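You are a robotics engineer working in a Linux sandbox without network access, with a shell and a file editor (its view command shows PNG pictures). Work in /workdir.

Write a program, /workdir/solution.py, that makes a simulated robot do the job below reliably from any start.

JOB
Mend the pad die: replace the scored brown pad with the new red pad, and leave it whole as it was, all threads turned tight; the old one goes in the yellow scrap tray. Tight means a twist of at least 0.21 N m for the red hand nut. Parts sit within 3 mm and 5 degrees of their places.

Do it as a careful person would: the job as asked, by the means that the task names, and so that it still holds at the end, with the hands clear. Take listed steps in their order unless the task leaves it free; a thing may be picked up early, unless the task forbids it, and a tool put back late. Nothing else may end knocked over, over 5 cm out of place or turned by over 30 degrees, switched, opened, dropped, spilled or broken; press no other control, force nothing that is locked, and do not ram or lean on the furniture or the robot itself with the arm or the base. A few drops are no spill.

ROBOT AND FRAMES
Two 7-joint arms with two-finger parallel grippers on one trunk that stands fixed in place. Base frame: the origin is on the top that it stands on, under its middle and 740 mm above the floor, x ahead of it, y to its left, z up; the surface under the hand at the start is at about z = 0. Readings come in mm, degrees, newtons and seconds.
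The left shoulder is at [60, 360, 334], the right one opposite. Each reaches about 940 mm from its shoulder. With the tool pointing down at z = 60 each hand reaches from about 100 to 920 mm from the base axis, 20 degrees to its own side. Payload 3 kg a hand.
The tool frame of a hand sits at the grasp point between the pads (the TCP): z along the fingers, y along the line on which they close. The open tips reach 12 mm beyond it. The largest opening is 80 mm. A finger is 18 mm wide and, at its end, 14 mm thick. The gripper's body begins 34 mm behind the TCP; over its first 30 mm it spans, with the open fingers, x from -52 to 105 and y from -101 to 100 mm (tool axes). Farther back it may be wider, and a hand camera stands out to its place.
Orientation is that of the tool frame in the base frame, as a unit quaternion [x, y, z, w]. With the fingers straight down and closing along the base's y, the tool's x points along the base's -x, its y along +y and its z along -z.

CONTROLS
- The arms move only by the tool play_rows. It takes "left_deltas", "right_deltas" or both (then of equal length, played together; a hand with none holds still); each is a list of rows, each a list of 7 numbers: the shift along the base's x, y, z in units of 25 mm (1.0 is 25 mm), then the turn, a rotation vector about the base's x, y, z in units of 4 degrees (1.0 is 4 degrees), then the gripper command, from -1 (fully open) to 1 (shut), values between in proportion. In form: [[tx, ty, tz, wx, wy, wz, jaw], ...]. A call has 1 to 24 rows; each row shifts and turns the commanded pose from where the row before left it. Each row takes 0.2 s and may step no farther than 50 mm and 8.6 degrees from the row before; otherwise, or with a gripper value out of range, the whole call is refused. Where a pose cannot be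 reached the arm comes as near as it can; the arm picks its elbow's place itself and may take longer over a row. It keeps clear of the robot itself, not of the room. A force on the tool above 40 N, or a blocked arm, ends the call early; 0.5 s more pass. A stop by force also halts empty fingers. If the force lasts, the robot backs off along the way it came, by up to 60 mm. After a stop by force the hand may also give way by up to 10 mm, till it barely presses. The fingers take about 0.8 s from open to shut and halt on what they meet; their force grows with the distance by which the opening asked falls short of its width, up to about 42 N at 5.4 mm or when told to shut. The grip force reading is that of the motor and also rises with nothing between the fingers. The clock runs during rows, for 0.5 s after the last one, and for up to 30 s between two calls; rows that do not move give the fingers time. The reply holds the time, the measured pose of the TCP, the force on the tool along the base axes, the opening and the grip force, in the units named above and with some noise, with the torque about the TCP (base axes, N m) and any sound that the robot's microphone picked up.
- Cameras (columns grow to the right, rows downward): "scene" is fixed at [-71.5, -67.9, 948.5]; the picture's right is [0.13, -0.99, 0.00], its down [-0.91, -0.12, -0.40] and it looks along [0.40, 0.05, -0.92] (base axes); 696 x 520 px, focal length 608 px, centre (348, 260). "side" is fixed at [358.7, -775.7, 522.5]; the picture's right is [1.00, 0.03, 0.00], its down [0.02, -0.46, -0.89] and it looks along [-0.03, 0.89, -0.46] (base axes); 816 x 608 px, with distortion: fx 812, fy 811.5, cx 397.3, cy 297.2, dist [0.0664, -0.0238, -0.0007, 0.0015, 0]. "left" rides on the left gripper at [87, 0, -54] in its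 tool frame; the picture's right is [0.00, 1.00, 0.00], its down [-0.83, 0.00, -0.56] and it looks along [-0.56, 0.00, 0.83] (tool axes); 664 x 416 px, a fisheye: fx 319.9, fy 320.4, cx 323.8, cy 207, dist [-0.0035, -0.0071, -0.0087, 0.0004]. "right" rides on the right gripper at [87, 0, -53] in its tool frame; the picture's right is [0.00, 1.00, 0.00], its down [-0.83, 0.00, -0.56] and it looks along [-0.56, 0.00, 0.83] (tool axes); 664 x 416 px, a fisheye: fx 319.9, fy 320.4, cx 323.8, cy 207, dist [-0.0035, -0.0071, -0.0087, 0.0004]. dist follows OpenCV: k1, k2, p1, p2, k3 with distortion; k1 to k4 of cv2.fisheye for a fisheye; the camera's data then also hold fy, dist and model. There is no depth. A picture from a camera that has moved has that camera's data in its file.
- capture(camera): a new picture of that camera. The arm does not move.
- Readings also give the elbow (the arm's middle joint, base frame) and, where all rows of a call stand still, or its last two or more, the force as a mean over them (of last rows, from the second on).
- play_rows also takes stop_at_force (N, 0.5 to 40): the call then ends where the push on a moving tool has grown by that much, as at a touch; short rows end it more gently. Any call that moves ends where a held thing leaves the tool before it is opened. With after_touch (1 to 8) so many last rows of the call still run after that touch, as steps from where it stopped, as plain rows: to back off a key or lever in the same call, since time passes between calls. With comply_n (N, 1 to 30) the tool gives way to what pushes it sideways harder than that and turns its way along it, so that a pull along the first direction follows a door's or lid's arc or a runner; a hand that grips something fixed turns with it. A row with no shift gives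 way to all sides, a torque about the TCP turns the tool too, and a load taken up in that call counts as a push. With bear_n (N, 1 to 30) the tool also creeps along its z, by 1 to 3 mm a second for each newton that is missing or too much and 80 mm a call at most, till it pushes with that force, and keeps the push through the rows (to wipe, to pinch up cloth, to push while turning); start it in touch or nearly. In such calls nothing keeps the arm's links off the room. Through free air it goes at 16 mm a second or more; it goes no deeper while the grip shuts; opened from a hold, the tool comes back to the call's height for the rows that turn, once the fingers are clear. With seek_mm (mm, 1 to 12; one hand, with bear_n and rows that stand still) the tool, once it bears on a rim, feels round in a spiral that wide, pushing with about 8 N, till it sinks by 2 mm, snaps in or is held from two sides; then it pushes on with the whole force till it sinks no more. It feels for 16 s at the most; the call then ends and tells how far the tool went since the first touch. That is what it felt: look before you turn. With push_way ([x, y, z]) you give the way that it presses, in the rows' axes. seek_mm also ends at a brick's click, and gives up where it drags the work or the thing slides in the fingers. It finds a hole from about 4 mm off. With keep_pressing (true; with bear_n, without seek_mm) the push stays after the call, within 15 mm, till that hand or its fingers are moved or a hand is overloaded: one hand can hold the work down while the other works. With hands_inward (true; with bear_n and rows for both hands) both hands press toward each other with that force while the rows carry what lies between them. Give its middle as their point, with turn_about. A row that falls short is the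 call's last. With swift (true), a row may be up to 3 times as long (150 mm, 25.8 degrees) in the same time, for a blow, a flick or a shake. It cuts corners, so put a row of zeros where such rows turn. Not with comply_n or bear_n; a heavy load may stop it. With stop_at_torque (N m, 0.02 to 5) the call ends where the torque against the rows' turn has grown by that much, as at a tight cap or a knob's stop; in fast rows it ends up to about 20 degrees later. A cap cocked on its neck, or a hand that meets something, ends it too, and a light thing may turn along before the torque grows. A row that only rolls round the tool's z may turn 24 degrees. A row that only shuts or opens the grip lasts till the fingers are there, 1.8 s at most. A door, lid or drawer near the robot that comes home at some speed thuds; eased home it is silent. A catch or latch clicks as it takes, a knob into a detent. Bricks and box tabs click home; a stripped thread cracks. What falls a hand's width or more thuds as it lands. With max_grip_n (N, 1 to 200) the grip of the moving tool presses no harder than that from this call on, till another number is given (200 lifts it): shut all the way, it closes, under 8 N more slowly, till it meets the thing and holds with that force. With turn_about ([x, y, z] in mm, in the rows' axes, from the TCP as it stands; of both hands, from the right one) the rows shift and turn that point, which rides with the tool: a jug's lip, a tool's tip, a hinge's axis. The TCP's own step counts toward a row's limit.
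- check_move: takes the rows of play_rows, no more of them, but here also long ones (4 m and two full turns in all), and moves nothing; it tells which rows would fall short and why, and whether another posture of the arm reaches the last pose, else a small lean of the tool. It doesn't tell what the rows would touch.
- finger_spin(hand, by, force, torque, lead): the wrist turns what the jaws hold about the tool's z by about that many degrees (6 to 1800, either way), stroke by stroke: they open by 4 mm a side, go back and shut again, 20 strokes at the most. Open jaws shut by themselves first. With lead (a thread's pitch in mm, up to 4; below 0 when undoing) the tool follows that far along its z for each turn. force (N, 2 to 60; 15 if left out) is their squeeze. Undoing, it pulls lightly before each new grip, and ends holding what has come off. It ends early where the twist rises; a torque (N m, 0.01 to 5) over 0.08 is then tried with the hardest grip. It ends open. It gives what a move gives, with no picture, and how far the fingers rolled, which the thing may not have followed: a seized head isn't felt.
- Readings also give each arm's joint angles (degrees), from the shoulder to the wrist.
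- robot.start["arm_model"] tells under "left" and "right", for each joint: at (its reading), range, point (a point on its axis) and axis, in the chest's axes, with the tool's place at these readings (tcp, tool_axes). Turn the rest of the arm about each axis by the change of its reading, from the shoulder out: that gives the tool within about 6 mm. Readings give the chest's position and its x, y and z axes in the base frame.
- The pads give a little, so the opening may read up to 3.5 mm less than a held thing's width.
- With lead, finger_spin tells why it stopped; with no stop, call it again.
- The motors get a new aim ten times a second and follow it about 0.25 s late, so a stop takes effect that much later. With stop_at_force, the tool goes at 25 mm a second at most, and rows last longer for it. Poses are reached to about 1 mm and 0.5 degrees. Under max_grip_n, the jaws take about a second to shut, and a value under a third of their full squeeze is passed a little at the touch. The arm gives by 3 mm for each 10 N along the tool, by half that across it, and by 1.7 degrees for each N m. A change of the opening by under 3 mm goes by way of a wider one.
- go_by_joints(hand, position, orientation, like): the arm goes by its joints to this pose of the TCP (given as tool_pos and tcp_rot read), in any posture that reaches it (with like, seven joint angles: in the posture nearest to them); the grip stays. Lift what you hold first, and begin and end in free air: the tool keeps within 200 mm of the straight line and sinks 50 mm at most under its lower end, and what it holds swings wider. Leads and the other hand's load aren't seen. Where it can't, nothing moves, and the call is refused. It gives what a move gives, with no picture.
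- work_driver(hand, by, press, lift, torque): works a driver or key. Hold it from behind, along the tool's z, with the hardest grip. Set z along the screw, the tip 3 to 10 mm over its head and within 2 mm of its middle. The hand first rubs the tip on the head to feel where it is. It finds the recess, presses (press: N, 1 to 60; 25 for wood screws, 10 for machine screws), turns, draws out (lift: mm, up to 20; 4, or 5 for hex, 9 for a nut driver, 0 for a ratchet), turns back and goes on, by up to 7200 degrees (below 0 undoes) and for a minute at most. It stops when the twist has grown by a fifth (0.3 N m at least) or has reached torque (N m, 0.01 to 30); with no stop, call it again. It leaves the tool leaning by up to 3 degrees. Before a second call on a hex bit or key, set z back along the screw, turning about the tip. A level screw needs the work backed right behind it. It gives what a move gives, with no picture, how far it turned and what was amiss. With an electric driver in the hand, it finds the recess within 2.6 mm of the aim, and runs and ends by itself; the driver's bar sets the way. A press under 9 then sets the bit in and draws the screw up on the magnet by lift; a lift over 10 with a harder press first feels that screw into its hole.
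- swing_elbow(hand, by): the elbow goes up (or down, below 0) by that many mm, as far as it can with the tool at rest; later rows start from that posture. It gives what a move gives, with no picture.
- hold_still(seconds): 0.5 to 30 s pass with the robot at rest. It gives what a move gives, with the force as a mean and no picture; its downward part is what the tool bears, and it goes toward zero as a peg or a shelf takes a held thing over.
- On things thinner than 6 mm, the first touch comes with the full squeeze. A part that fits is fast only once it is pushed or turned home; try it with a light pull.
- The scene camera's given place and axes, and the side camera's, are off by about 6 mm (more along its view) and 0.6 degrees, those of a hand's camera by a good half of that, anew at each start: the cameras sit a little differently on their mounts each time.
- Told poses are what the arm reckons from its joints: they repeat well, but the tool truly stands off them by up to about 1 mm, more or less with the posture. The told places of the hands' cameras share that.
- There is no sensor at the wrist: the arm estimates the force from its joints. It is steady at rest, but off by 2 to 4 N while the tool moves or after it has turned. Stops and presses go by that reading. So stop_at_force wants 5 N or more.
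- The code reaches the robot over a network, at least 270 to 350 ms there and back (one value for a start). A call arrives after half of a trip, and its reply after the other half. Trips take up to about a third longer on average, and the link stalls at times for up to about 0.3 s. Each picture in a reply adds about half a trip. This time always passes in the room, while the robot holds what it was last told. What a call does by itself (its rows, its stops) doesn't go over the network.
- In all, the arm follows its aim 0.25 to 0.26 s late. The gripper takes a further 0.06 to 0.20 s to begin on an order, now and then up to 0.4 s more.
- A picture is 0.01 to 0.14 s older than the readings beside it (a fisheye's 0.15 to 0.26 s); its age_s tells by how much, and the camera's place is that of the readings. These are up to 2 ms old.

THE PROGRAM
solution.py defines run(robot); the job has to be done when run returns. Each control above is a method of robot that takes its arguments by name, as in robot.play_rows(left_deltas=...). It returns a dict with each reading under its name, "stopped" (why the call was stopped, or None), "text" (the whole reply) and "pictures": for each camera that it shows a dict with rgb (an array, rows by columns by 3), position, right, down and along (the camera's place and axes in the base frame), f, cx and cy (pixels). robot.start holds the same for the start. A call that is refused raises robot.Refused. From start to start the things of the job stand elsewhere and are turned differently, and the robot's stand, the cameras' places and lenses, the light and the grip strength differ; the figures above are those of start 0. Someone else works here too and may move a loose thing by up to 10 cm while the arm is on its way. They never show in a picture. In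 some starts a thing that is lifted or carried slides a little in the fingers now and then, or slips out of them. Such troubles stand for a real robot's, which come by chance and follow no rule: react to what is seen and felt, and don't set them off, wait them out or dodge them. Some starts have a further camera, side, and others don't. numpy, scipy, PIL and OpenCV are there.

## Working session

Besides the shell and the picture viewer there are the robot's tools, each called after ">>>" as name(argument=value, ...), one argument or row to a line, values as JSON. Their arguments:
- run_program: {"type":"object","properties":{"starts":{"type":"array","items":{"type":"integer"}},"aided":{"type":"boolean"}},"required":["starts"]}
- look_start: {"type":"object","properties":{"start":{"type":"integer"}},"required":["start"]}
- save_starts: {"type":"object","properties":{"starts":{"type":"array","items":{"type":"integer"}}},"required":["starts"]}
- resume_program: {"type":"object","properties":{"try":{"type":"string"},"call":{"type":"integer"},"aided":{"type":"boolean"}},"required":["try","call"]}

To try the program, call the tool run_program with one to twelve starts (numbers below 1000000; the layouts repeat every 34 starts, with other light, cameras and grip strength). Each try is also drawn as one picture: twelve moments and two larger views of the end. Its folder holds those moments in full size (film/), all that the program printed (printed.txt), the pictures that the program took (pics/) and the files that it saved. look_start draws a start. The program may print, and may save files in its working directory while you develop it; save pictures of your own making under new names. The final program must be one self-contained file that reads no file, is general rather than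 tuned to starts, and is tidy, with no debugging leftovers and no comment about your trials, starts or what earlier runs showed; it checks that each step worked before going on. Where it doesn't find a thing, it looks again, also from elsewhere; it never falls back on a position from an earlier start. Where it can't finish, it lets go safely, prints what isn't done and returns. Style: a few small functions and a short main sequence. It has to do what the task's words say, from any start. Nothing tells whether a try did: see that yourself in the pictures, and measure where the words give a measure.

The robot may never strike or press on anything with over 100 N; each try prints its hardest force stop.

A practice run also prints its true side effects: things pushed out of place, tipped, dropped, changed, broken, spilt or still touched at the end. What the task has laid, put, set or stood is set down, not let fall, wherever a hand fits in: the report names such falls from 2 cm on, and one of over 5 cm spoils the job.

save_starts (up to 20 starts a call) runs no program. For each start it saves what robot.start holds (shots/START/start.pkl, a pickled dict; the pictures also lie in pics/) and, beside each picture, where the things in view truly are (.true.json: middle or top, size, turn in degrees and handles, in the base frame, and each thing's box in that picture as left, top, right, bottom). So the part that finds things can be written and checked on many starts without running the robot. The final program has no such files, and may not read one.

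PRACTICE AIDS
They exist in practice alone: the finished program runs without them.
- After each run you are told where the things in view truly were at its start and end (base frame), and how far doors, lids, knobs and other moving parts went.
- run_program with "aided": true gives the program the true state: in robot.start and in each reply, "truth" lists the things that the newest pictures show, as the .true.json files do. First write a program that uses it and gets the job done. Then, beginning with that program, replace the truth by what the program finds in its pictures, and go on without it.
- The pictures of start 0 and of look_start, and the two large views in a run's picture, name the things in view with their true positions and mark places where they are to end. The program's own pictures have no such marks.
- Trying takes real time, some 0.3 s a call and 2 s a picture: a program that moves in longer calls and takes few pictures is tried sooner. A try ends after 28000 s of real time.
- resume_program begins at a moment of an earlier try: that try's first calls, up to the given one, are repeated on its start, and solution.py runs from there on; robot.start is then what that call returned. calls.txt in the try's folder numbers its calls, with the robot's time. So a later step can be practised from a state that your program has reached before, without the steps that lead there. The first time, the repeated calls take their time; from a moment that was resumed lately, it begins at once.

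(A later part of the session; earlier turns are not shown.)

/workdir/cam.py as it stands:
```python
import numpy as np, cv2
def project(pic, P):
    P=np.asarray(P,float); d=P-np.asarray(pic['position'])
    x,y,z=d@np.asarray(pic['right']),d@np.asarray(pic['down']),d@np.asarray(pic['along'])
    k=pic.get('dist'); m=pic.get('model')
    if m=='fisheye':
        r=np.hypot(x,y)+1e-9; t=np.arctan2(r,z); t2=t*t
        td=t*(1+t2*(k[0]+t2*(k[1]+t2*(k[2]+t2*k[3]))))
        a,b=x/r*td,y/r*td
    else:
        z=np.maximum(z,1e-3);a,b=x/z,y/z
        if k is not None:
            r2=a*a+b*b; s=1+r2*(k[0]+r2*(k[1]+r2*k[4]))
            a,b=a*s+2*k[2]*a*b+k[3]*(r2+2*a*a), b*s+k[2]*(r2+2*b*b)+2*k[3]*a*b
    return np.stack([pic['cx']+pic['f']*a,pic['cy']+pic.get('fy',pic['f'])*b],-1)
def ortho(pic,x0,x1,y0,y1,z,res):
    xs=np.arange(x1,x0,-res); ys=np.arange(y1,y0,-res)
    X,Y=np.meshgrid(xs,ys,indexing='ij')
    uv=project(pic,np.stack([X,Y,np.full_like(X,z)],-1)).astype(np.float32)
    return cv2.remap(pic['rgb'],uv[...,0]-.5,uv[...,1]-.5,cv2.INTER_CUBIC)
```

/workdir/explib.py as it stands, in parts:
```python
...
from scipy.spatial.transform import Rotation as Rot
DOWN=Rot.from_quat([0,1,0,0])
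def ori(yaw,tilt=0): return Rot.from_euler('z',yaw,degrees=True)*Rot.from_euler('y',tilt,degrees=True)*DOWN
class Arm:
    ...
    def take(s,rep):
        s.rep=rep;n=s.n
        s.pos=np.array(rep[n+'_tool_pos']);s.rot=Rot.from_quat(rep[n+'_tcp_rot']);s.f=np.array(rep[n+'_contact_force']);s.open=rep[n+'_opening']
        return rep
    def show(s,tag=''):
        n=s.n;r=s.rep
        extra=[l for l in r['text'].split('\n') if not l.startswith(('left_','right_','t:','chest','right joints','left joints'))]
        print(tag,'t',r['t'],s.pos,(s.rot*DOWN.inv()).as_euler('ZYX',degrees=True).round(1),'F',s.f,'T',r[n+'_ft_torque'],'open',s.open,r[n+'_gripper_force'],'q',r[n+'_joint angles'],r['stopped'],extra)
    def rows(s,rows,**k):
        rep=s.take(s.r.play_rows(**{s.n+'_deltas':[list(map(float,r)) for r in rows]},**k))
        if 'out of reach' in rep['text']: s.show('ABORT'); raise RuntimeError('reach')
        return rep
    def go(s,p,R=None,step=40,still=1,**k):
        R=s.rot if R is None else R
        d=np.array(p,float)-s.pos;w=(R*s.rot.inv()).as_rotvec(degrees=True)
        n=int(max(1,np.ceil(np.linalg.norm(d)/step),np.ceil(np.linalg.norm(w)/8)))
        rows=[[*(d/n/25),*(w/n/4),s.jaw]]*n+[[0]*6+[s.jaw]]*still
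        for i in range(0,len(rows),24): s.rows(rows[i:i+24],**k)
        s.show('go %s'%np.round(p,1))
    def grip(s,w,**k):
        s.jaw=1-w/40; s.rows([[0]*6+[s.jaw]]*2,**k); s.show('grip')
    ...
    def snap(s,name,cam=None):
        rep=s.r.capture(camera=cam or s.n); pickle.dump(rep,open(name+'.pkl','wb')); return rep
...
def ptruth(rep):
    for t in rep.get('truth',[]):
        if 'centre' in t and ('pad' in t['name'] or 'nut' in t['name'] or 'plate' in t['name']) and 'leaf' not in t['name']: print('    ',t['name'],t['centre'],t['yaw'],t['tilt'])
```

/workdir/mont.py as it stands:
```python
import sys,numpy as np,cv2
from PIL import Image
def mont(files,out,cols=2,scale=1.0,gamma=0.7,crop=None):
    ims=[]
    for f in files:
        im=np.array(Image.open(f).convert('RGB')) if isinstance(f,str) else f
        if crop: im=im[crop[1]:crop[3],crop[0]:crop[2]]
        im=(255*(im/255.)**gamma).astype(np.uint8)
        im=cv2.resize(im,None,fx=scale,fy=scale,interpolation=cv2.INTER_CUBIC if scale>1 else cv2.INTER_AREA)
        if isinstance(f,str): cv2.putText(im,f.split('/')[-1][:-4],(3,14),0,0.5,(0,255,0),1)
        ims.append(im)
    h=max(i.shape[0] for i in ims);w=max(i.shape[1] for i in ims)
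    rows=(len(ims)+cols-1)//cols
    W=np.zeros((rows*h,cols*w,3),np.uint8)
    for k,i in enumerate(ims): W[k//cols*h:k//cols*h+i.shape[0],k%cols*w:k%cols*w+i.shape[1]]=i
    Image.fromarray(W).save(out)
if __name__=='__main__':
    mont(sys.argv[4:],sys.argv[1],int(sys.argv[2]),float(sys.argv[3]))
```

View /workdir/runs/007_start0/film.png

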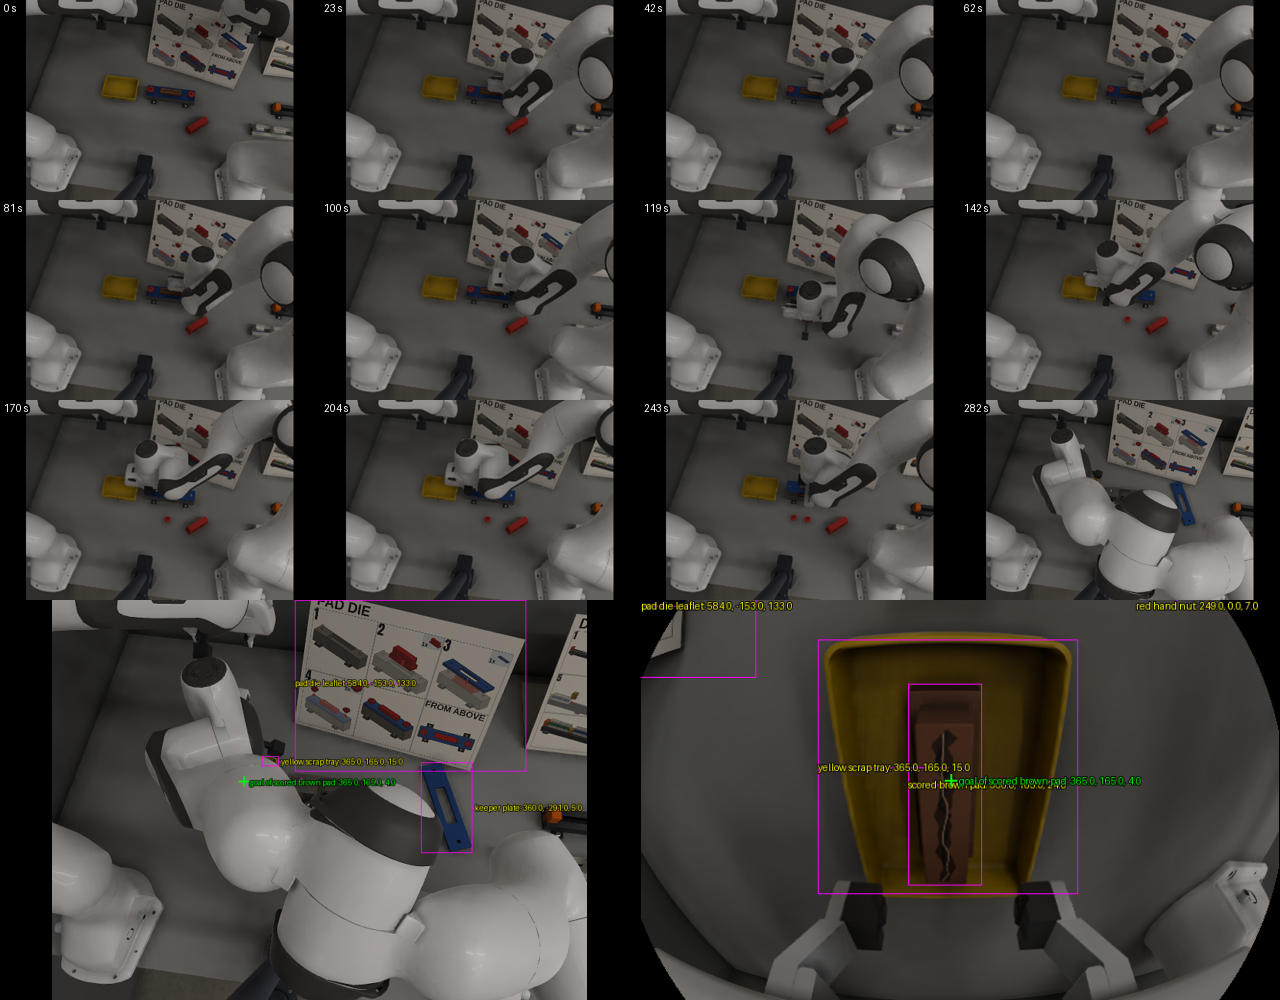

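```bash
cd /workdir; grep -e "^stroke" -e "^back" runs/007_start0/printed.txt | sed 's/^\([a-z]*\)[^[]*\[\([^]]*\)\].*/\2/' | awk '{printf "%s,%s,%s | ",$1,$2,$3}'; python -c "
import pickle,numpy as np,cv2
from cam import *
from mont import mont
ims=[]
for i in (1,4,17,12):
    s=pickle.load(open(f'shots/{i}/start.pkl','rb'))
    o=ortho(s['pictures']['scene'],-200.,900.,-700.,800.,0,2.).copy()
    for v in range(-200,900,100): cv2.line(o,(0,(900-v)//2),(750,(900-v)//2),(0,110,0),1); cv2.putText(o,str(v),(0,(900-v)//2),0,0.4,(0,255,0),1)
    for v in range(-700,800,100): cv2.line(o,((800-v)//2,0),((800-v)//2,550),(0,110,0),1); cv2.putText(o,str(v),((800-v)//2,12),0,0.4,(0,255,0),1)
    ims.append(o)
mont(ims,'pics/a.png',2,1.0)
ims=[pickle.load(open(f'runs/007_start0/{n}.pkl','rb'))['pictures']['right']['rgb'] for n in ['c1','h-60','n-60','p0','p1','p3','p4','o0','o3']]
mont(ims,'pics/b.png',3,1.0)
"; tail -3 runs/007_start0/calls.txt
```

```text
355.2,-146.,67.1 | 355.7,-146.1,67.2 | 355.4,-145.9,67.6 | 355.5,-145.5,67.1 | 355.2,-146.,68. | 355.5,-146.1,68.2 | 355.2,-145.9,68.6 | 355.5,-146.,69.7 | 355.4,-146.1,70.2 | 355.8,-145.9,69.5 | 355.1,-146.1,70.1 | 356.,-146.,70.5 | 354.8,-145.7,71.1 | 355.3,-146.,71.6 | 355.4,-145.9,72. | 355.6,-145.9,72. | 355.3,-145.9,72.4 | 355.7,-146.3,72.9 | 355.3,-146.1,73.4 | 355.6,-145.7,73.6 | 355.2,-146.,74. | 355.5,-145.9,74.6 | 355.1,-146.,75. | 355.4,-145.5,75.5 | 355.4,-145.9,75.5 | 355.1,26.1,67. | 355.4,25.8,66.3 | 355.5,25.9,67.4 | 355.7,25.5,68.2 | 355.6,26.2,69. | 355.4,26.5,69. | 355.6,26.2,69.5 | 355.4,25.9,69.3 | 355.6,26.2,70. | 355.5,26.1,69.9 | 355.5,26.1,70.6 | 355.8,25.7,70.6 | 355.,26.1,71.2 | 355.4,25.7,72.1 | 355.4,26.1,72.3 | 355.1,25.9,72.3 | 355.7,26.2,72.9 | 355.6,25.6,73.6 | 355.5,25.9,74.2 | 355.7,25.6,74.5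 | 355.5,26.1,75. | 355.5,25.7,74.7 | 355.5,25.9,75.7 | 355.4,26.,75.4 | 355.1,26.2,75.5 | 124 278.9 s play_rows
125 280.3 s play_rows
126 281.5 s play_rows
```

View /workdir/pics/a.png

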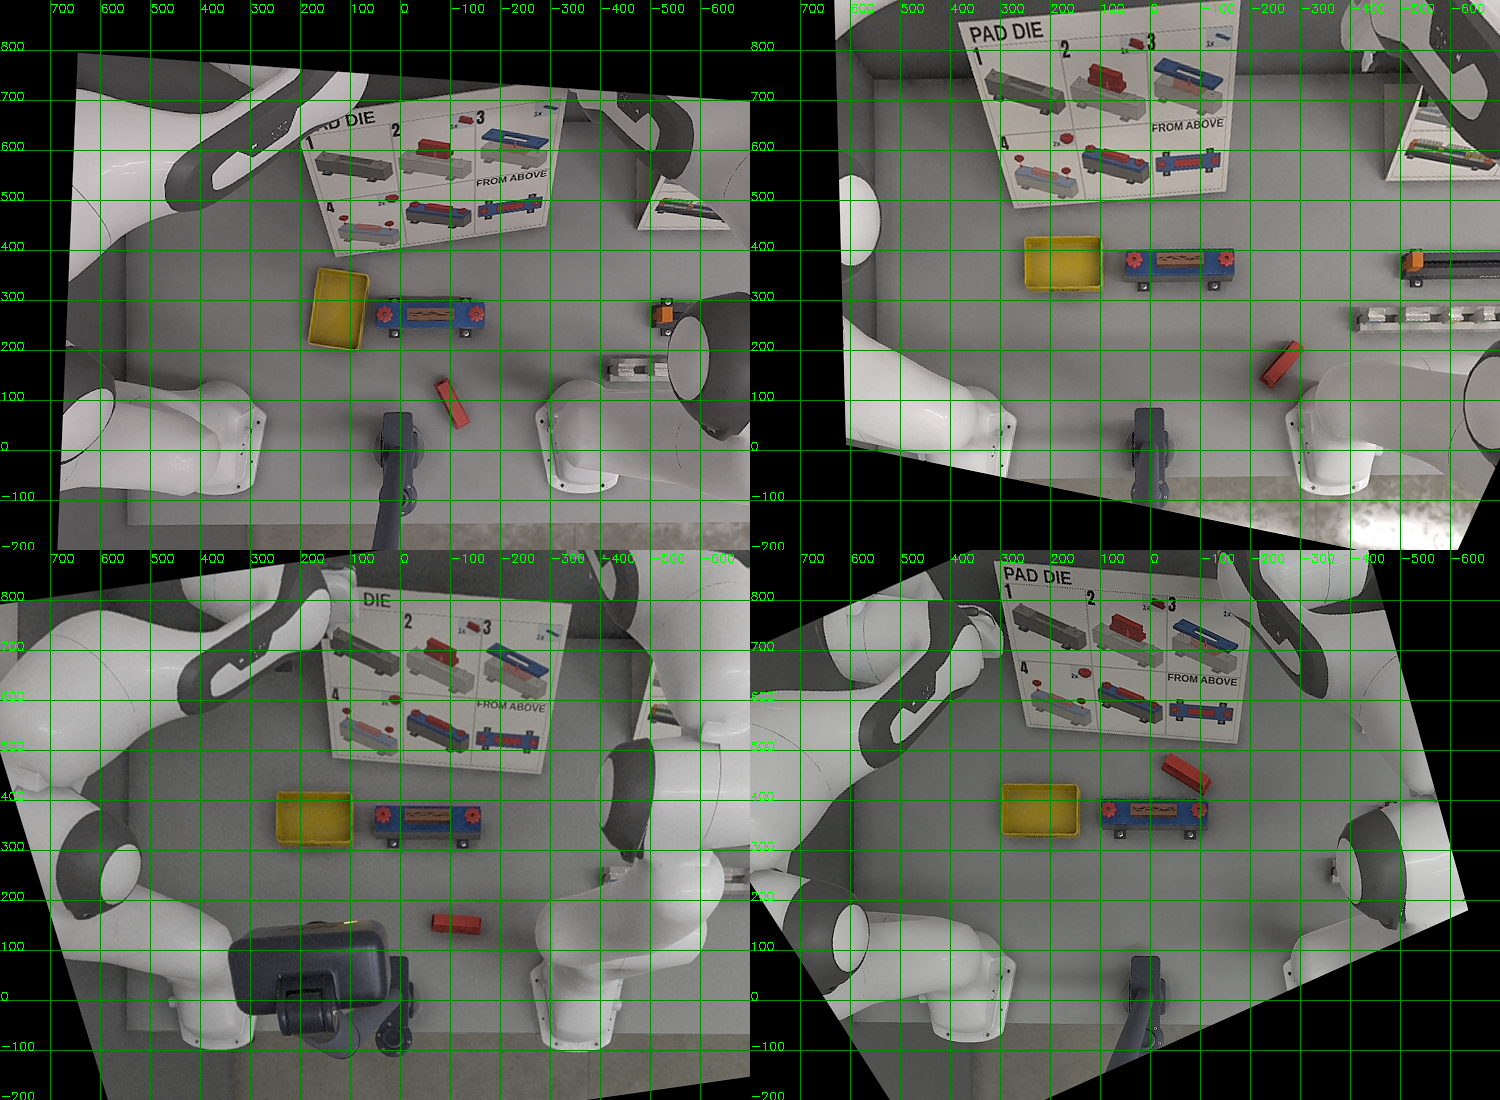

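View /workdir/pics/b.png

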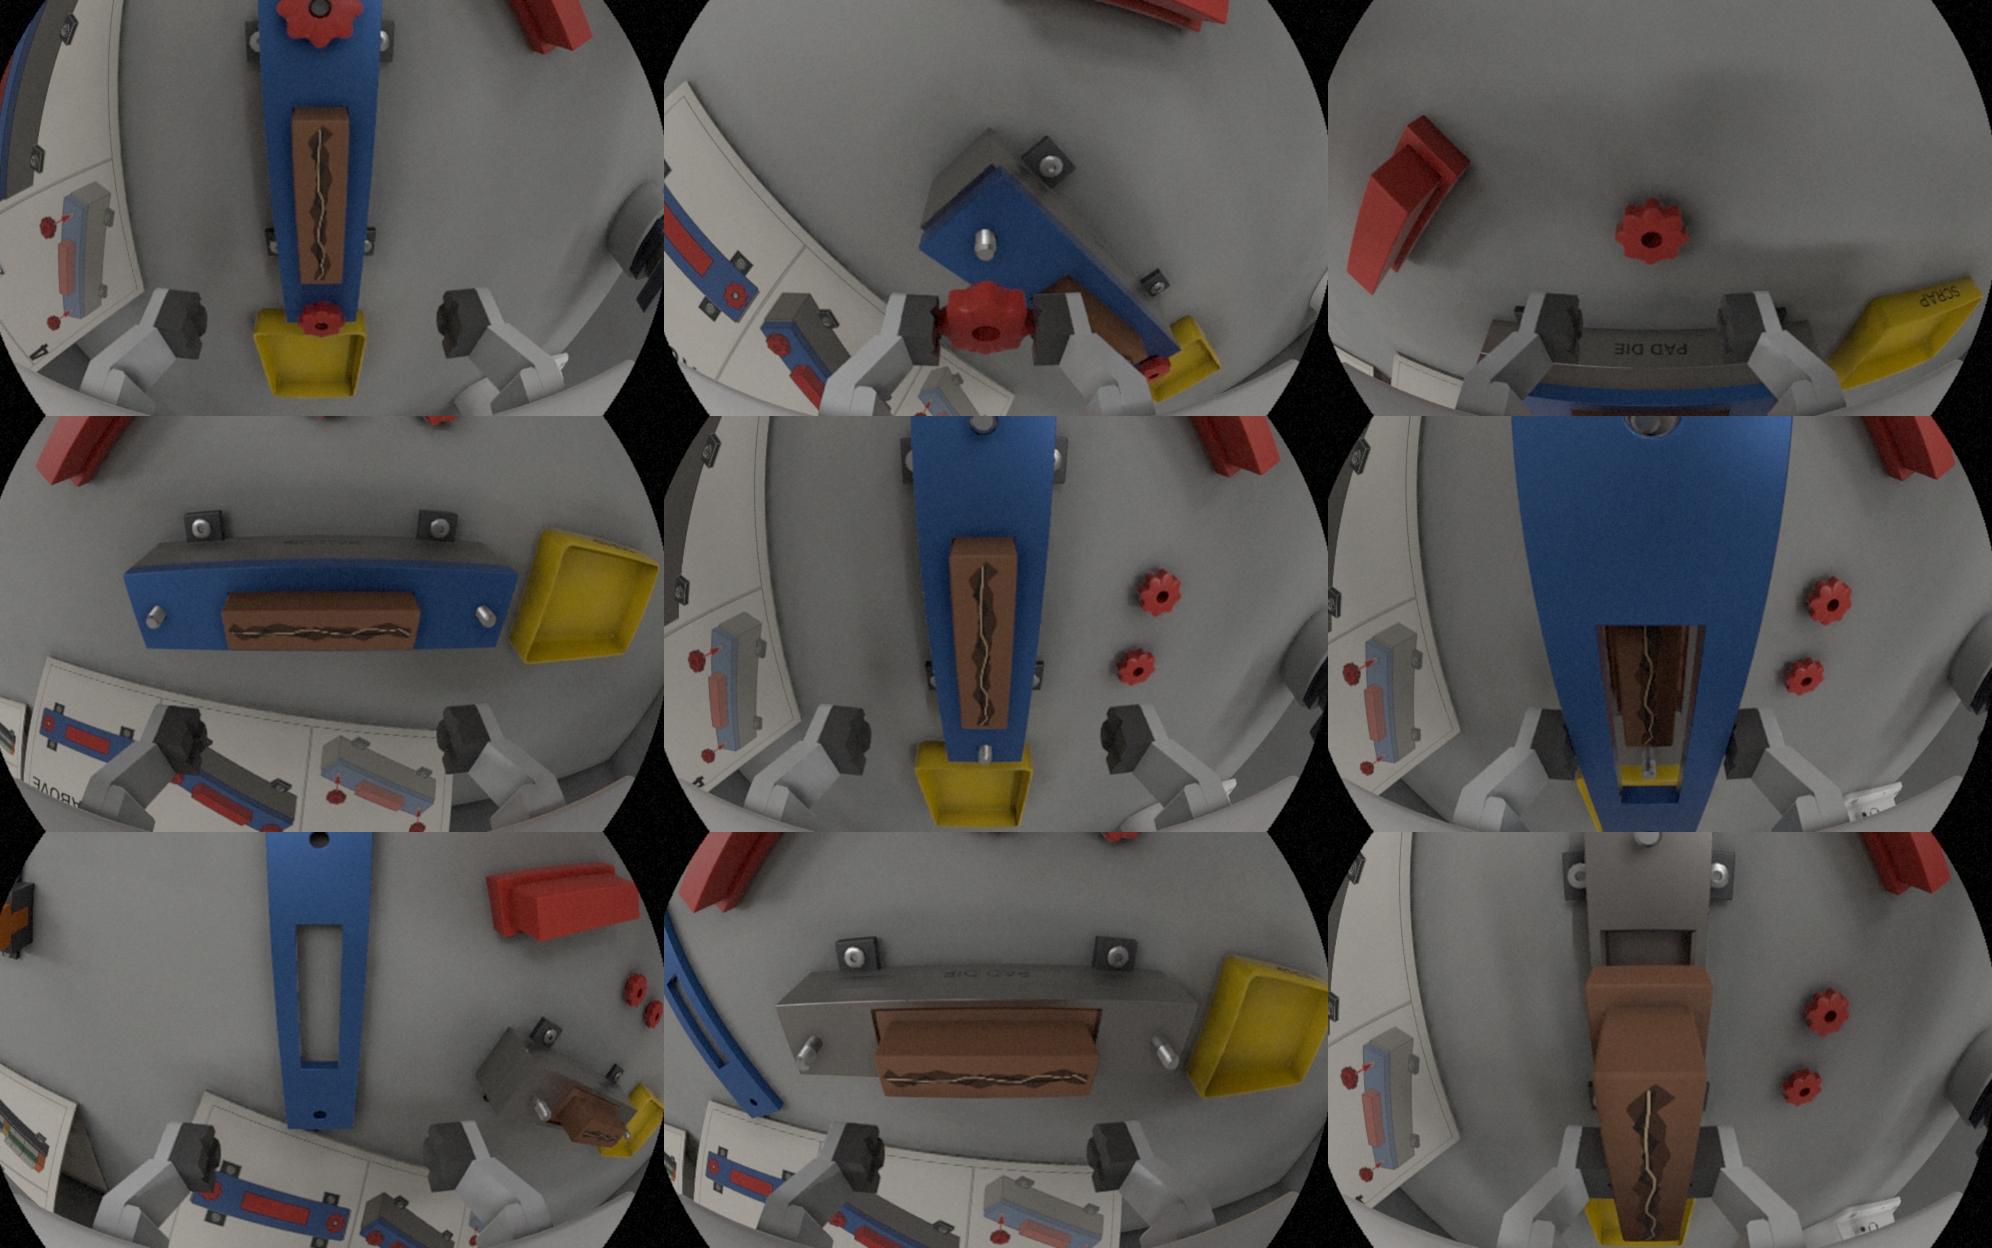

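```bash
cd /workdir; python - <<'EOF'
s=open('explib.py').read()
s=s.replace("DOWN=Rot","np.set_printoptions(suppress=True,precision=1)\nDOWN=Rot",1)
s=s.replace(",r['stopped'],extra)",",[e[:110] for e in extra])")
s=s.replace("""    for t in rep.get('truth',[]):
        if 'centre' in t and ('pad' in t['name'] or 'nut' in t['name'] or 'plate' in t['name']) and 'leaf' not in t['name']: print('    ',t['name'],t['centre'],t['yaw'],t['tilt'])""","""    print('     ',[(t['name'][-7:],t['centre'],t['yaw'],t['tilt']) for t in rep.get('truth',[]) if 'centre' in t and any(k in t['name'] for k in WATCH)])""")
s+="\nWATCH=['red pad']\n"
open('explib.py','w').write(s)
EOF
cat explib.py > solution.py; cat >> solution.py <<'EOF'
def run(robot):
    a=Arm(robot,'right'); b=Arm(robot,'left')
    b.go([380,400,380],ori(-60))
    a.go([355,-60,110],ori(90)); a.snap('e0')
    print(a.rep['right_elbow'])
    a.take(robot.swing_elbow(hand='right',by=300)); a.show('swing'); print(a.rep['right_elbow'])
    for d in (10,0.5,0.01):
        out=[]
        for k in range(8):
            a.rows([[d*(-1)**k/25,0,0,0,0,0,-1]]); out.append(a.pos-[355,-60,110])
        print(d,*out)
    out=[]
    for k in range(6):
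        a.rows([[10*(-1)**k/25,0,0,0,0,0,-1]]+[[0]*6+[-1]]*5); out.append(a.pos-[355,-60,110])
    print('still',*out)
    a.go([355,-60,110],ori(0)); a.snap('e1')
    a.go([385,-60,110],ori(0,30)); a.snap('e2')
    a.go([355,-146,85],ori(0)); a.snap('e3'); a.snap('e4','side')
    a.go([355,-146,200],ori(0))
    a.take(robot.go_by_joints(hand='right',position=[380,-400,380],orientation=list(ori(60).as_quat()),like=[-7,-40,0,150,0,70,-67])); a.show('joints')
    a.snap('s0','scene')
    b.take(robot.go_by_joints(hand='left',position=[300,-60,200],orientation=list(ori(-90).as_quat()),like=[60,10,0,140,0,30,-30])); b.show('joints')
    b.go([239,-186,100],ori(-50)); b.snap('r0')
    b.go([239,-186,100],ori(-140)); b.snap('r1')
    b.go([239,-186,100],ori(-50)); b.grip(45)
    b.go([239,-186,33],ori(-50),step=10); b.grip(0); 
    b.go([239,-186,105],ori(-50),step=20); ptruth(b.snap('r2'))
    b.go([355,-60,105],ori(-90),step=20); ptruth(b.snap('r3'))
    b.go([357.5,-60,79],ori(-90),step=10); ptruth(b.snap('r4'))
    b.go([357.5,-60,58],ori(-90),step=1.5,stop_at_force=6); ptruth(b.rep)
    b.rows([[0]*6+[1]]*2,bear_n=8,seek_mm=5); b.show('seek'); ptruth(b.snap('r5'))
EOF
```

```text
(no output)
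```

>>> resume_program(
  try="007_start0",
  call=126,
  aided=true,
)

```text
start 0: the program ran to its end; ended at 373 s after 62 calls; force stops 0; side effects: pd pad is still touched; picture: runs/008_start0/film.png
truly, at the start (base frame, mm): new red pad middle [239.0, -186.0, 20.0], turned -50.0 degrees; keeper plate middle [355.0, -60.0, 47.0], turned -90.0 degrees; red hand nut middle [355.0, 26.0, 59.0], turned -90.0 degrees; red hand nut middle [355.0, -146.0, 59.0], turned -90.0 degrees; scored brown pad middle [355.0, -60.0, 48.0], turned -90.0 degrees; yellow scrap tray top [365.0, 165.0, 4.0], turned -90.0 degrees; pad die leaflet middle [572.0, -153.0, 133.0], turned -103.0 degrees; yellow scrap tray middle [365.0, 165.0, 15.0], turned -90.0 degrees; blue banded die middle [250.0, -430.0, 32.0], turned -90.0 degrees; green banded die middle [250.0, -506.0, 32.0], turned -90.0 degrees
truly, at the end (base frame, mm): new red pad middle [355.0, -60.0, 48.0], turned -90.0 degrees; keeper plate middle [360.0, -291.0, 5.0], turned -160.0 degrees; red hand nut middle [249.0, 0.0, 7.0], turned -93.0 degrees; red hand nut middle [250.0, -60.0, 7.0], turned -91.0 degrees; scored brown pad middle [366.0, 165.0, 24.0], turned -90.0 degrees; yellow scrap tray top [365.0, 165.0, 4.0], turned -90.0 degrees; yellow scrap tray middle [365.0, 165.0, 15.0], turned -90.0 degrees; pad die leaflet middle [584.0, -153.0, 133.0], turned -100.0 degrees; blue banded die middle [250.0, -430.0, 32.0], turned -90.0 degrees; green banded die middle [250.0, -506.0, 32.0], turned -90.0 degrees; yellow banded die middle [250.0, -580.0, 32.0], turned -90.0 degrees; green banded die middle [250.0, -641.0, 32.0], turned -90.0 degrees
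, -0.3] open 80.0 0.1 q [55.4, 0.8, 4.9, 139.4, -0.1, 39.9, -29.7] []
go [ 239 -186  100] t 343.5 [ 239.2 -186.1   99.6] [-50.1  -0.3  -0.1] F [ 1.6  2.5 -0.3] T [-0.2, 0.49, -0.01] open 80.0 0.0 q [70.7, 25.1, 1.1, 122.2, -0.9, 32.4, 22.4] []
go [ 239 -186  100] t 347.4 [ 239.6 -186.3  100.8] [-140.     0.1    0.1] F [ 2.9  4.9 -3. ] T [-0.29, 0.54, -0.39] open 80.0 0.0 q [52.6, 26.6, 18.8, 121.5, -15.2, 34.0, -57.7] []
go [ 239 -186  100] t 351.3 [ 239.4 -185.8   99.3] [-49.9   0.    0. ] F [ 0.4  3.3 -2. ] T [-0.28, 0.11, -0.06] open 80.0 0.0 q [69.6, 25.3, 2.2, 122.0, -1.7, 32.7, 23.1] []
grip t 352.9 [ 239.5 -185.7   99.2] [-49.9   0.    0. ] F [ 0.4  3.3 -1.9] T [-0.21, 0.08, -0.11] open 45.0 0.0 q [69.5, 25.3, 2.2, 122.0, -1.7, 32.8, 23.0] []
go [ 239 -186   33] t 355.3 [ 238.6 -186.    32.5] [-49.9   0.    0. ] F [ 2.3  2.2 -1.5] T [-0.17, 0.37, -0.18] open 45.0 0.1 q [69.7, 34.1, 2.0, 120.2, -2.6, 25.8, 23.7] []
grip t 356.9 [ 238.6 -185.9   32.4] [-49.9  -0.   -0.1] F [ 2.3  1.7 -1.2] T [-0.15, 0.36, -0.19] open 21.8 42.2 q [69.6, 34.1, 2.1, 120.2, -2.5, 25.7, 23.7] []
go [ 239 -186  105] t 358.7 [ 238.8 -185.7  104.9] [-49.9   0.    0. ] F [ 0.8  2.5 -4. ] T [-0.32, 0.14, -0.11] open 21.7 42.2 q [70.6, 24.5, 1.2, 122.1, -0.9, 33.4, 22.5] []
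      [('red pad', [239.0, -186.0, 92.0], -50.0, 0)]
go [355 -60 105] t 362.0 [354.9 -60.  104.9] [-90.    0.2   0. ] F [ 1.3  5.2 -4.3] T [-0.51, 0.18, -0.13] open 21.7 41.5 q [49.0, 17.2, 5.6, 134.8, -3.7, 28.3, -32.4] []
      [('red pad', [355.0, -61.0, 92.0], -90.0, 0)]
go [357.5 -60.   79. ] t 364.0 [358.1 -59.9  79.4] [-90.4   0.2  -0. ] F [ 2.   5.  -3.1] T [-0.39, 0.32, -0.19] open 21.7 42.2 q [48.9, 21.1, 5.2, 134.0, -4.7, 25.2, -32.4] []
      [('red pad', [358.0, -60.0, 67.0], -91.0, 0)]
go [357.5 -60.   58. ] t 366.4 [358.  -60.   74.3] [-90.5   0.    0.2] F [0.6 0.  1.4] T [-0.09, 0.24, -0.09] open 21.7 42.2 q [48.9, 21.8, 5.2, 133.9, -4.9, 24.4, -32.3] ['stopped in row 6 (left hand): the force on the tool changed by as much as was asked; the commanded pose now li']
      [('red pad', [358.0, -61.0, 62.0], -91.0, 0)]
seek t 372.3 [355.2 -59.5  60.3] [-89.7  -0.1  -0.1] F [-0.4 -1.1  1.8] T [0.0, -0.08, 0.02] open 21.7 41.9 q [49.0, 23.7, 5.2, 133.9, -5.1, 22.6, -31.3] ['the left tool went since the first touch: [-3.1, 0.7, -13.9]', 'stopped in row 2 (left hand): it sank and bears again, or is held from two sides; the commanded pose is now th']
      [('red pad', [355.0, -60.0, 48.0], -90.0, 0)]
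```

```bash
cd /workdir; head -16 runs/008_start0/printed.txt | cut -c1-260; tail -1 runs/008_start0/calls.txt;  python -c "
import pickle
from mont import mont
ims=[list(pickle.load(open(f'runs/008_start0/{n}.pkl','rb'))['pictures'].values())[0]['rgb'][:520,:696] for n in ['e1','e2','e3','s0','r3','r5']]
mont(ims,'pics/b.png',3,.9)
"
```

```text
go [380 400 380] t 284.1 [379.2 400.2 380.4] [-60.2  -0.3   0. ] F [ 1.9  1.4 -1.5] T [-0.03, 0.33, -0.05] open 80.0 0.1 q [12.0, -45.4, -15.8, 150.2, -11.5, 74.2, -56.3] []
go [355 -60 110] t 286.3 [355.3 -60.5 110.5] [90.  0.  0.] F [-1.3  0.1 -1.5] T [-0.07, 0.09, 0.04] open 79.8 0.1 q [-53.2, -25.9, 106.4, 149.0, 49.4, 33.4, -79.4] []
[27.9, -185.1, 608.2]
swing t 288.3 [355.5 -60.1 110.4] [90.   0.1 -0.1] F [-0.7 -0.6 -1.4] T [-0.03, 0.01, 0.07] open 79.8 0.0 q [-67.5, -12.8, 117.9, 151.3, 27.2, 25.2, -63.9] ['right hand out of reach, approached as far as the arm can: row 1']
[86.1, -233.0, 634.0]
10 [9.4 0.3 0. ] [-0.3  0.   0. ] [10.3  0.  -0.7] [ 0.3 -0.1  0.3] [9.4 0.  0.1] [-0.4 -0.2 -0.2] [ 9.4  0.2 -0.5] [ 0.6 -0.1 -0.6]
0.5 [ 0.7  0.  -0.6] [ 0.6  0.1 -0.5] [ 0.6  0.1 -0.5] [ 0.6  0.1 -0.5] [ 0.6  0.1 -0.5] [ 0.6  0.1 -0.5] [ 0.6  0.1 -0.5] [ 0.6  0.1 -0.5]
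0.01 [ 0.6  0.1 -0.5] [ 0.6  0.1 -0.5] [ 0.6  0.1 -0.5] [ 0.6  0.1 -0.5] [ 0.6  0.1 -0.5] [ 0.6  0.1 -0.5] [ 0.6  0.1 -0.5] [ 0.6  0.1 -0.5]
still [ 9.6 -0.2 -0.4] [-0.4 -0.3 -0.5] [10.2  0.4  0.1] [-0.2 -0.2  0. ] [ 9.6 -0.1 -0.4] [-0.1  0.1 -0.4]
go [355 -60 110] t 328.4 [355.1 -60.2 110. ] [-0.  -0.2  0.3] F [ 0.  -2.2  2.2] T [0.41, -0.05, -0.01] open 79.8 0.0 q [-52.8, -26.5, 106.2, 149.0, 51.1, 33.5, 9.5] []
go [385 -60 110] t 330.7 [385.  -60.2 109.7] [ 0.2 30.4  0.2] F [-2.6 -1.8  2.3] T [0.24, -0.4, 0.06] open 79.8 0.1 q [-85.5, -33.7, 120.6, 127.7, 46.8, 73.3, 2.8] []
go [ 355 -146   85] t 333.0 [ 354.8 -145.2   85.6] [ 0.  -0.2 -0.2] F [-1.4  0.   2.3] T [0.24, -0.08, 0.06] open 79.8 0.0 q [-58.8, -22.0, 107.4, 157.8, 55.0, 25.5, -2.4] []
go [ 355 -146  200] t 335.6 [ 355.  -146.1  200. ] [ 0.   0.  -0.1] F [-1.3 -0.9  1.9] T [0.21, -0.07, -0.02] open 79.8 0.1 q [-22.9, -37.4, 64.3, 157.9, 45.1, 50.5, 3.3] []
joints t 338.4 [ 379.7 -400.   379.4] [59.9 -0.  -0.2] F [ 1.1  0.8 -0.3] T [0.04, 0.13, 0.0] open 79.8 0.1 q [-5.9, -43.5, -1.0, 150.6, -0.8, 72.8, -66.2] []
joints t 341.3 [299.9 -60.1 199.4] [-90.    0.2   0. ] F [ 2.9  4.6 -2.4] T [-0.32, 0.43, -0.3] open 80.0 0.1 q [55.4, 0.8, 4.9, 139.4, -0.1, 39.9, -29.7] []
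go [ 239 -186  100] t 343.5 [ 239.2 -186.1   99.6] [-50.1  -0.3  -0.1] F [ 1.6  2.5 -0.3] T [-0.2, 0.49, -0.01] open 80.0 0.0 q [70.7, 25.1, 1.1, 122.2, -0.9, 32.4, 22.4] []
188 372.6 s capture
```

View /workdir/pics/b.png

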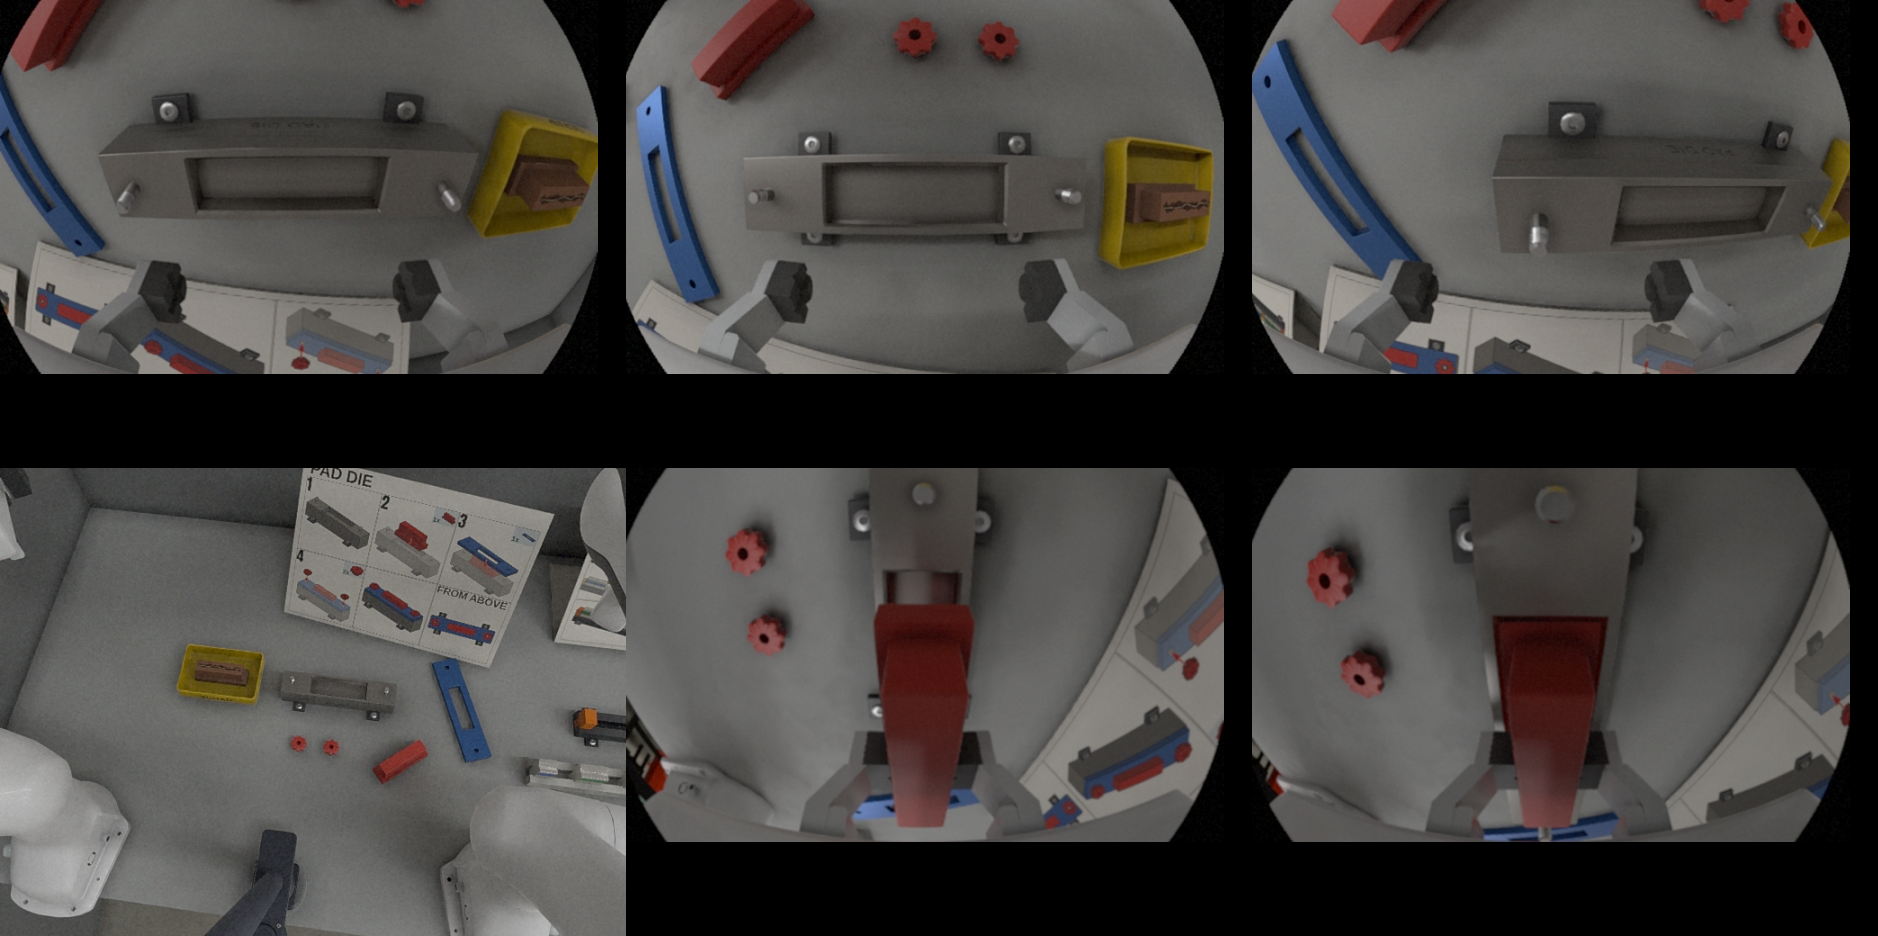

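```bash
cd /workdir; cat explib.py > solution.py; cat >> solution.py <<'EOF'
def run(robot):
    WATCH[:]=['plate']
    b=Arm(robot,'left'); b.grip(45)
    b.go([355,-60,110],ori(-90),step=15); b.grip(70)
    b.go([360,-291,110],ori(-160)); b.snap('k0')
    b.go([360,-291,13.5],ori(-160),step=12); b.grip(0)
    b.go([350,-291,100],ori(-160),step=20); ptruth(b.snap('k1'))
    b.go([355,-60,100],ori(-90),step=20); ptruth(b.snap('k2'))
    b.go([355,-60,85],ori(-90),step=10)
    b.go([355,-60,52],ori(-90),step=2,stop_at_force=7); ptruth(b.snap('k3'))
    if b.pos[2]>57:
        b.rows([[0]*6+[1]]*2,bear_n=8,seek_mm=4); b.show('seek'); ptruth(b.snap('k4'))
    b.grip(65); b.go([355,-60,100],ori(-90),step=15); b.grip(45)
    WATCH[:]=['nut']
    b.go([250,-60,100],ori(-1)); b.go([250,-60,60],ori(-1)); b.snap('m0')
    b.go([250,-60,14],ori(-1),step=10); b.grip(0,max_grip_n=200); b.snap('m1')
    b.go([250,-60,100],ori(0),step=20)
    b.go([355,-146,100],ori(0),step=20)
    b.go([355,-146,81],ori(0),step=10); ptruth(b.snap('m2'))
    b.go([355,-146,70],ori(0),step=1,stop_at_force=6); ptruth(b.snap('m3'))
    for k in range(14):
        b.jaw=1
        b.rows([[0]*6+[1]]+[[0,0,-0.625/8/25,0,0,-22.5/4,1]]*8,max_grip_n=12,stop_at_torque=0.25); b.show('stroke %d'%k); ptruth(b.rep)
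        if b.rep['stopped']: break
        b.jaw=0
        b.rows([[0]*6+[0]]+[[0,0,0,0,0,22.5/4,0]]*8)
    b.take(robot.hold_still(seconds=1)); b.show('hold')
    b.grip(40)
    b.take(robot.hold_still(seconds=1)); b.show('hold')
EOF
```

```text
(no output)
```

>>> resume_program(
  try="008_start0",
  call=188,
  aided=true,
)

```text
start 0: the program ran to its end; ended at 515 s after 59 calls; force stops 1, the hardest at 40 N; side effects: none; picture: runs/009_start0/film.png
truly, at the start (base frame, mm): new red pad middle [239.0, -186.0, 20.0], turned -50.0 degrees; keeper plate middle [355.0, -60.0, 47.0], turned -90.0 degrees; red hand nut middle [355.0, 26.0, 59.0], turned -90.0 degrees; red hand nut middle [355.0, -146.0, 59.0], turned -90.0 degrees; scored brown pad middle [355.0, -60.0, 48.0], turned -90.0 degrees; yellow scrap tray top [365.0, 165.0, 4.0], turned -90.0 degrees; pad die leaflet middle [572.0, -153.0, 133.0], turned -103.0 degrees; yellow scrap tray middle [365.0, 165.0, 15.0], turned -90.0 degrees; blue banded die middle [250.0, -430.0, 32.0], turned -90.0 degrees; green banded die middle [250.0, -506.0, 32.0], turned -90.0 degrees
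truly, at the end (base frame, mm): new red pad middle [355.0, -60.0, 48.0], turned -90.0 degrees; keeper plate middle [355.0, -60.0, 47.0], turned -90.0 degrees; red hand nut middle [249.0, 0.0, 7.0], turned -93.0 degrees; red hand nut middle [355.0, -146.0, 59.0], turned -135.0 degrees; scored brown pad middle [366.0, 165.0, 24.0], turned -90.0 degrees; yellow scrap tray top [365.0, 165.0, 4.0], turned -90.0 degrees; pad die leaflet middle [584.0, -153.0, 133.0], turned -100.0 degrees; blue banded die middle [250.0, -430.0, 32.0], turned -90.0 degrees; yellow scrap tray middle [365.0, 165.0, 15.0], turned -90.0 degrees; green banded die middle [250.0, -506.0, 32.0], turned -90.0 degrees; yellow banded die middle [250.0, -580.0, 32.0], turned -90.0 degrees; green banded die middle [250.0, -641.0, 32.0], turned -90.0 degrees
 -0.15] open 28.8 12.6 q [29.7, 35.3, 29.4, 117.5, -29.6, 34.7, -101.2] []
      [('and nut', [249.0, 0.0, 7.0], -93.0, 0), ('and nut', [355.0, -146.0, 62.0], -105.0, 0)]
stroke 8 t 479.1 [ 354.8 -146.1   66.8] [179.7   0.1  -0.1] F [ 5.4  4.6 -3. ] T [-0.14, 1.07, -0.27] open 28.8 12.6 q [29.9, 35.3, 29.2, 117.5, -30.1, 34.6, -100.5] []
      [('and nut', [249.0, 0.0, 7.0], -93.0, 0), ('and nut', [355.0, -146.0, 61.0], 74.0, 0)]
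stroke 9 t 485.6 [ 354.9 -146.1   66.3] [179.8  -0.1   0.1] F [ 5.5  5.6 -4.6] T [-0.45, 0.91, -0.35] open 28.8 12.9 q [29.6, 35.5, 29.3, 117.5, -29.9, 34.3, -100.5] []
      [('and nut', [249.0, 0.0, 7.0], -93.0, 0), ('and nut', [355.0, -146.0, 60.0], -105.0, 0)]
stroke 10 t 492.4 [ 354.8 -146.    65.6] [179.7   0.2   0.1] F [ 4.   4.5 -4.1] T [-0.29, 0.85, -0.38] open 28.8 11.7 q [29.8, 35.5, 29.2, 117.6, -30.4, 34.2, -100.2] []
      [('and nut', [249.0, 0.0, 7.0], -93.0, 0), ('and nut', [355.0, -146.0, 60.0], 75.0, 0)]
stroke 11 t 498.8 [ 354.7 -145.8   64.7] [179.8   0.1  -0. ] F [ 3.9  5.2 -3.1] T [-0.35, 0.91, -0.45] open 28.8 11.9 q [29.8, 35.6, 29.2, 117.5, -30.5, 34.3, -100.0] []
      [('and nut', [249.0, 0.0, 7.0], -93.0, 0), ('and nut', [355.0, -146.0, 59.0], -105.0, 0)]
stroke 12 t 505.5 [ 355.  -146.    64.5] [179.9   0.1  -0.1] F [ 4.2  5.8 -4.9] T [-0.47, 0.93, -0.4] open 29.0 9.8 q [29.8, 35.7, 29.2, 117.4, -30.6, 34.4, -99.9] []
      [('and nut', [249.0, 0.0, 7.0], -93.0, 0), ('and nut', [355.0, -146.0, 59.0], -134.0, 0)]
stroke 13 t 510.1 [ 355.  -147.    64.8] [82.   0.3 -0.3] F [-3.3 -4.1  0. ] T [0.41, -0.32, 0.16] open 29.5 11.0 q [14.1, 43.9, 45.9, 115.6, -49.0, 41.3, -186.8] ['stops so far: 1, the hardest at 40 N', 'stopped in row 7 (left hand): the torque grew by the amount asked; the commanded pose is now the measured one']
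      [('and nut', [249.0, 0.0, 7.0], -93.0, 0), ('and nut', [355.0, -146.0, 59.0], -135.0, 0)]
hold t 511.9 [ 355.  -147.    64.8] [81.9  0.3 -0.3] F [-2.5 -7.3  0.3] T [0.33, -0.48, 0.2] open 29.5 11.4 q [14.0, 44.0, 45.9, 115.6, -48.9, 41.4, -187.0] ['stops so far: 1, the hardest at 40 N']
grip t 513.3 [ 354.8 -146.    64.6] [81.8  0.3 -0.3] F [-2.8 -3.2  1.2] T [0.33, -0.46, 0.03] open 40.6 0.1 q [13.9, 43.9, 46.0, 115.8, -48.9, 41.3, -187.0] ['stops so far: 1, the hardest at 40 N']
hold t 515.2 [ 354.8 -146.1   64.6] [81.9  0.3 -0.3] F [-2.7 -2.7  1.6] T [0.33, -0.43, -0.03] open 40.6 0.1 q [13.9, 43.9, 46.0, 115.8, -49.0, 41.3, -187.0] ['stops so far: 1, the hardest at 40 N']
```

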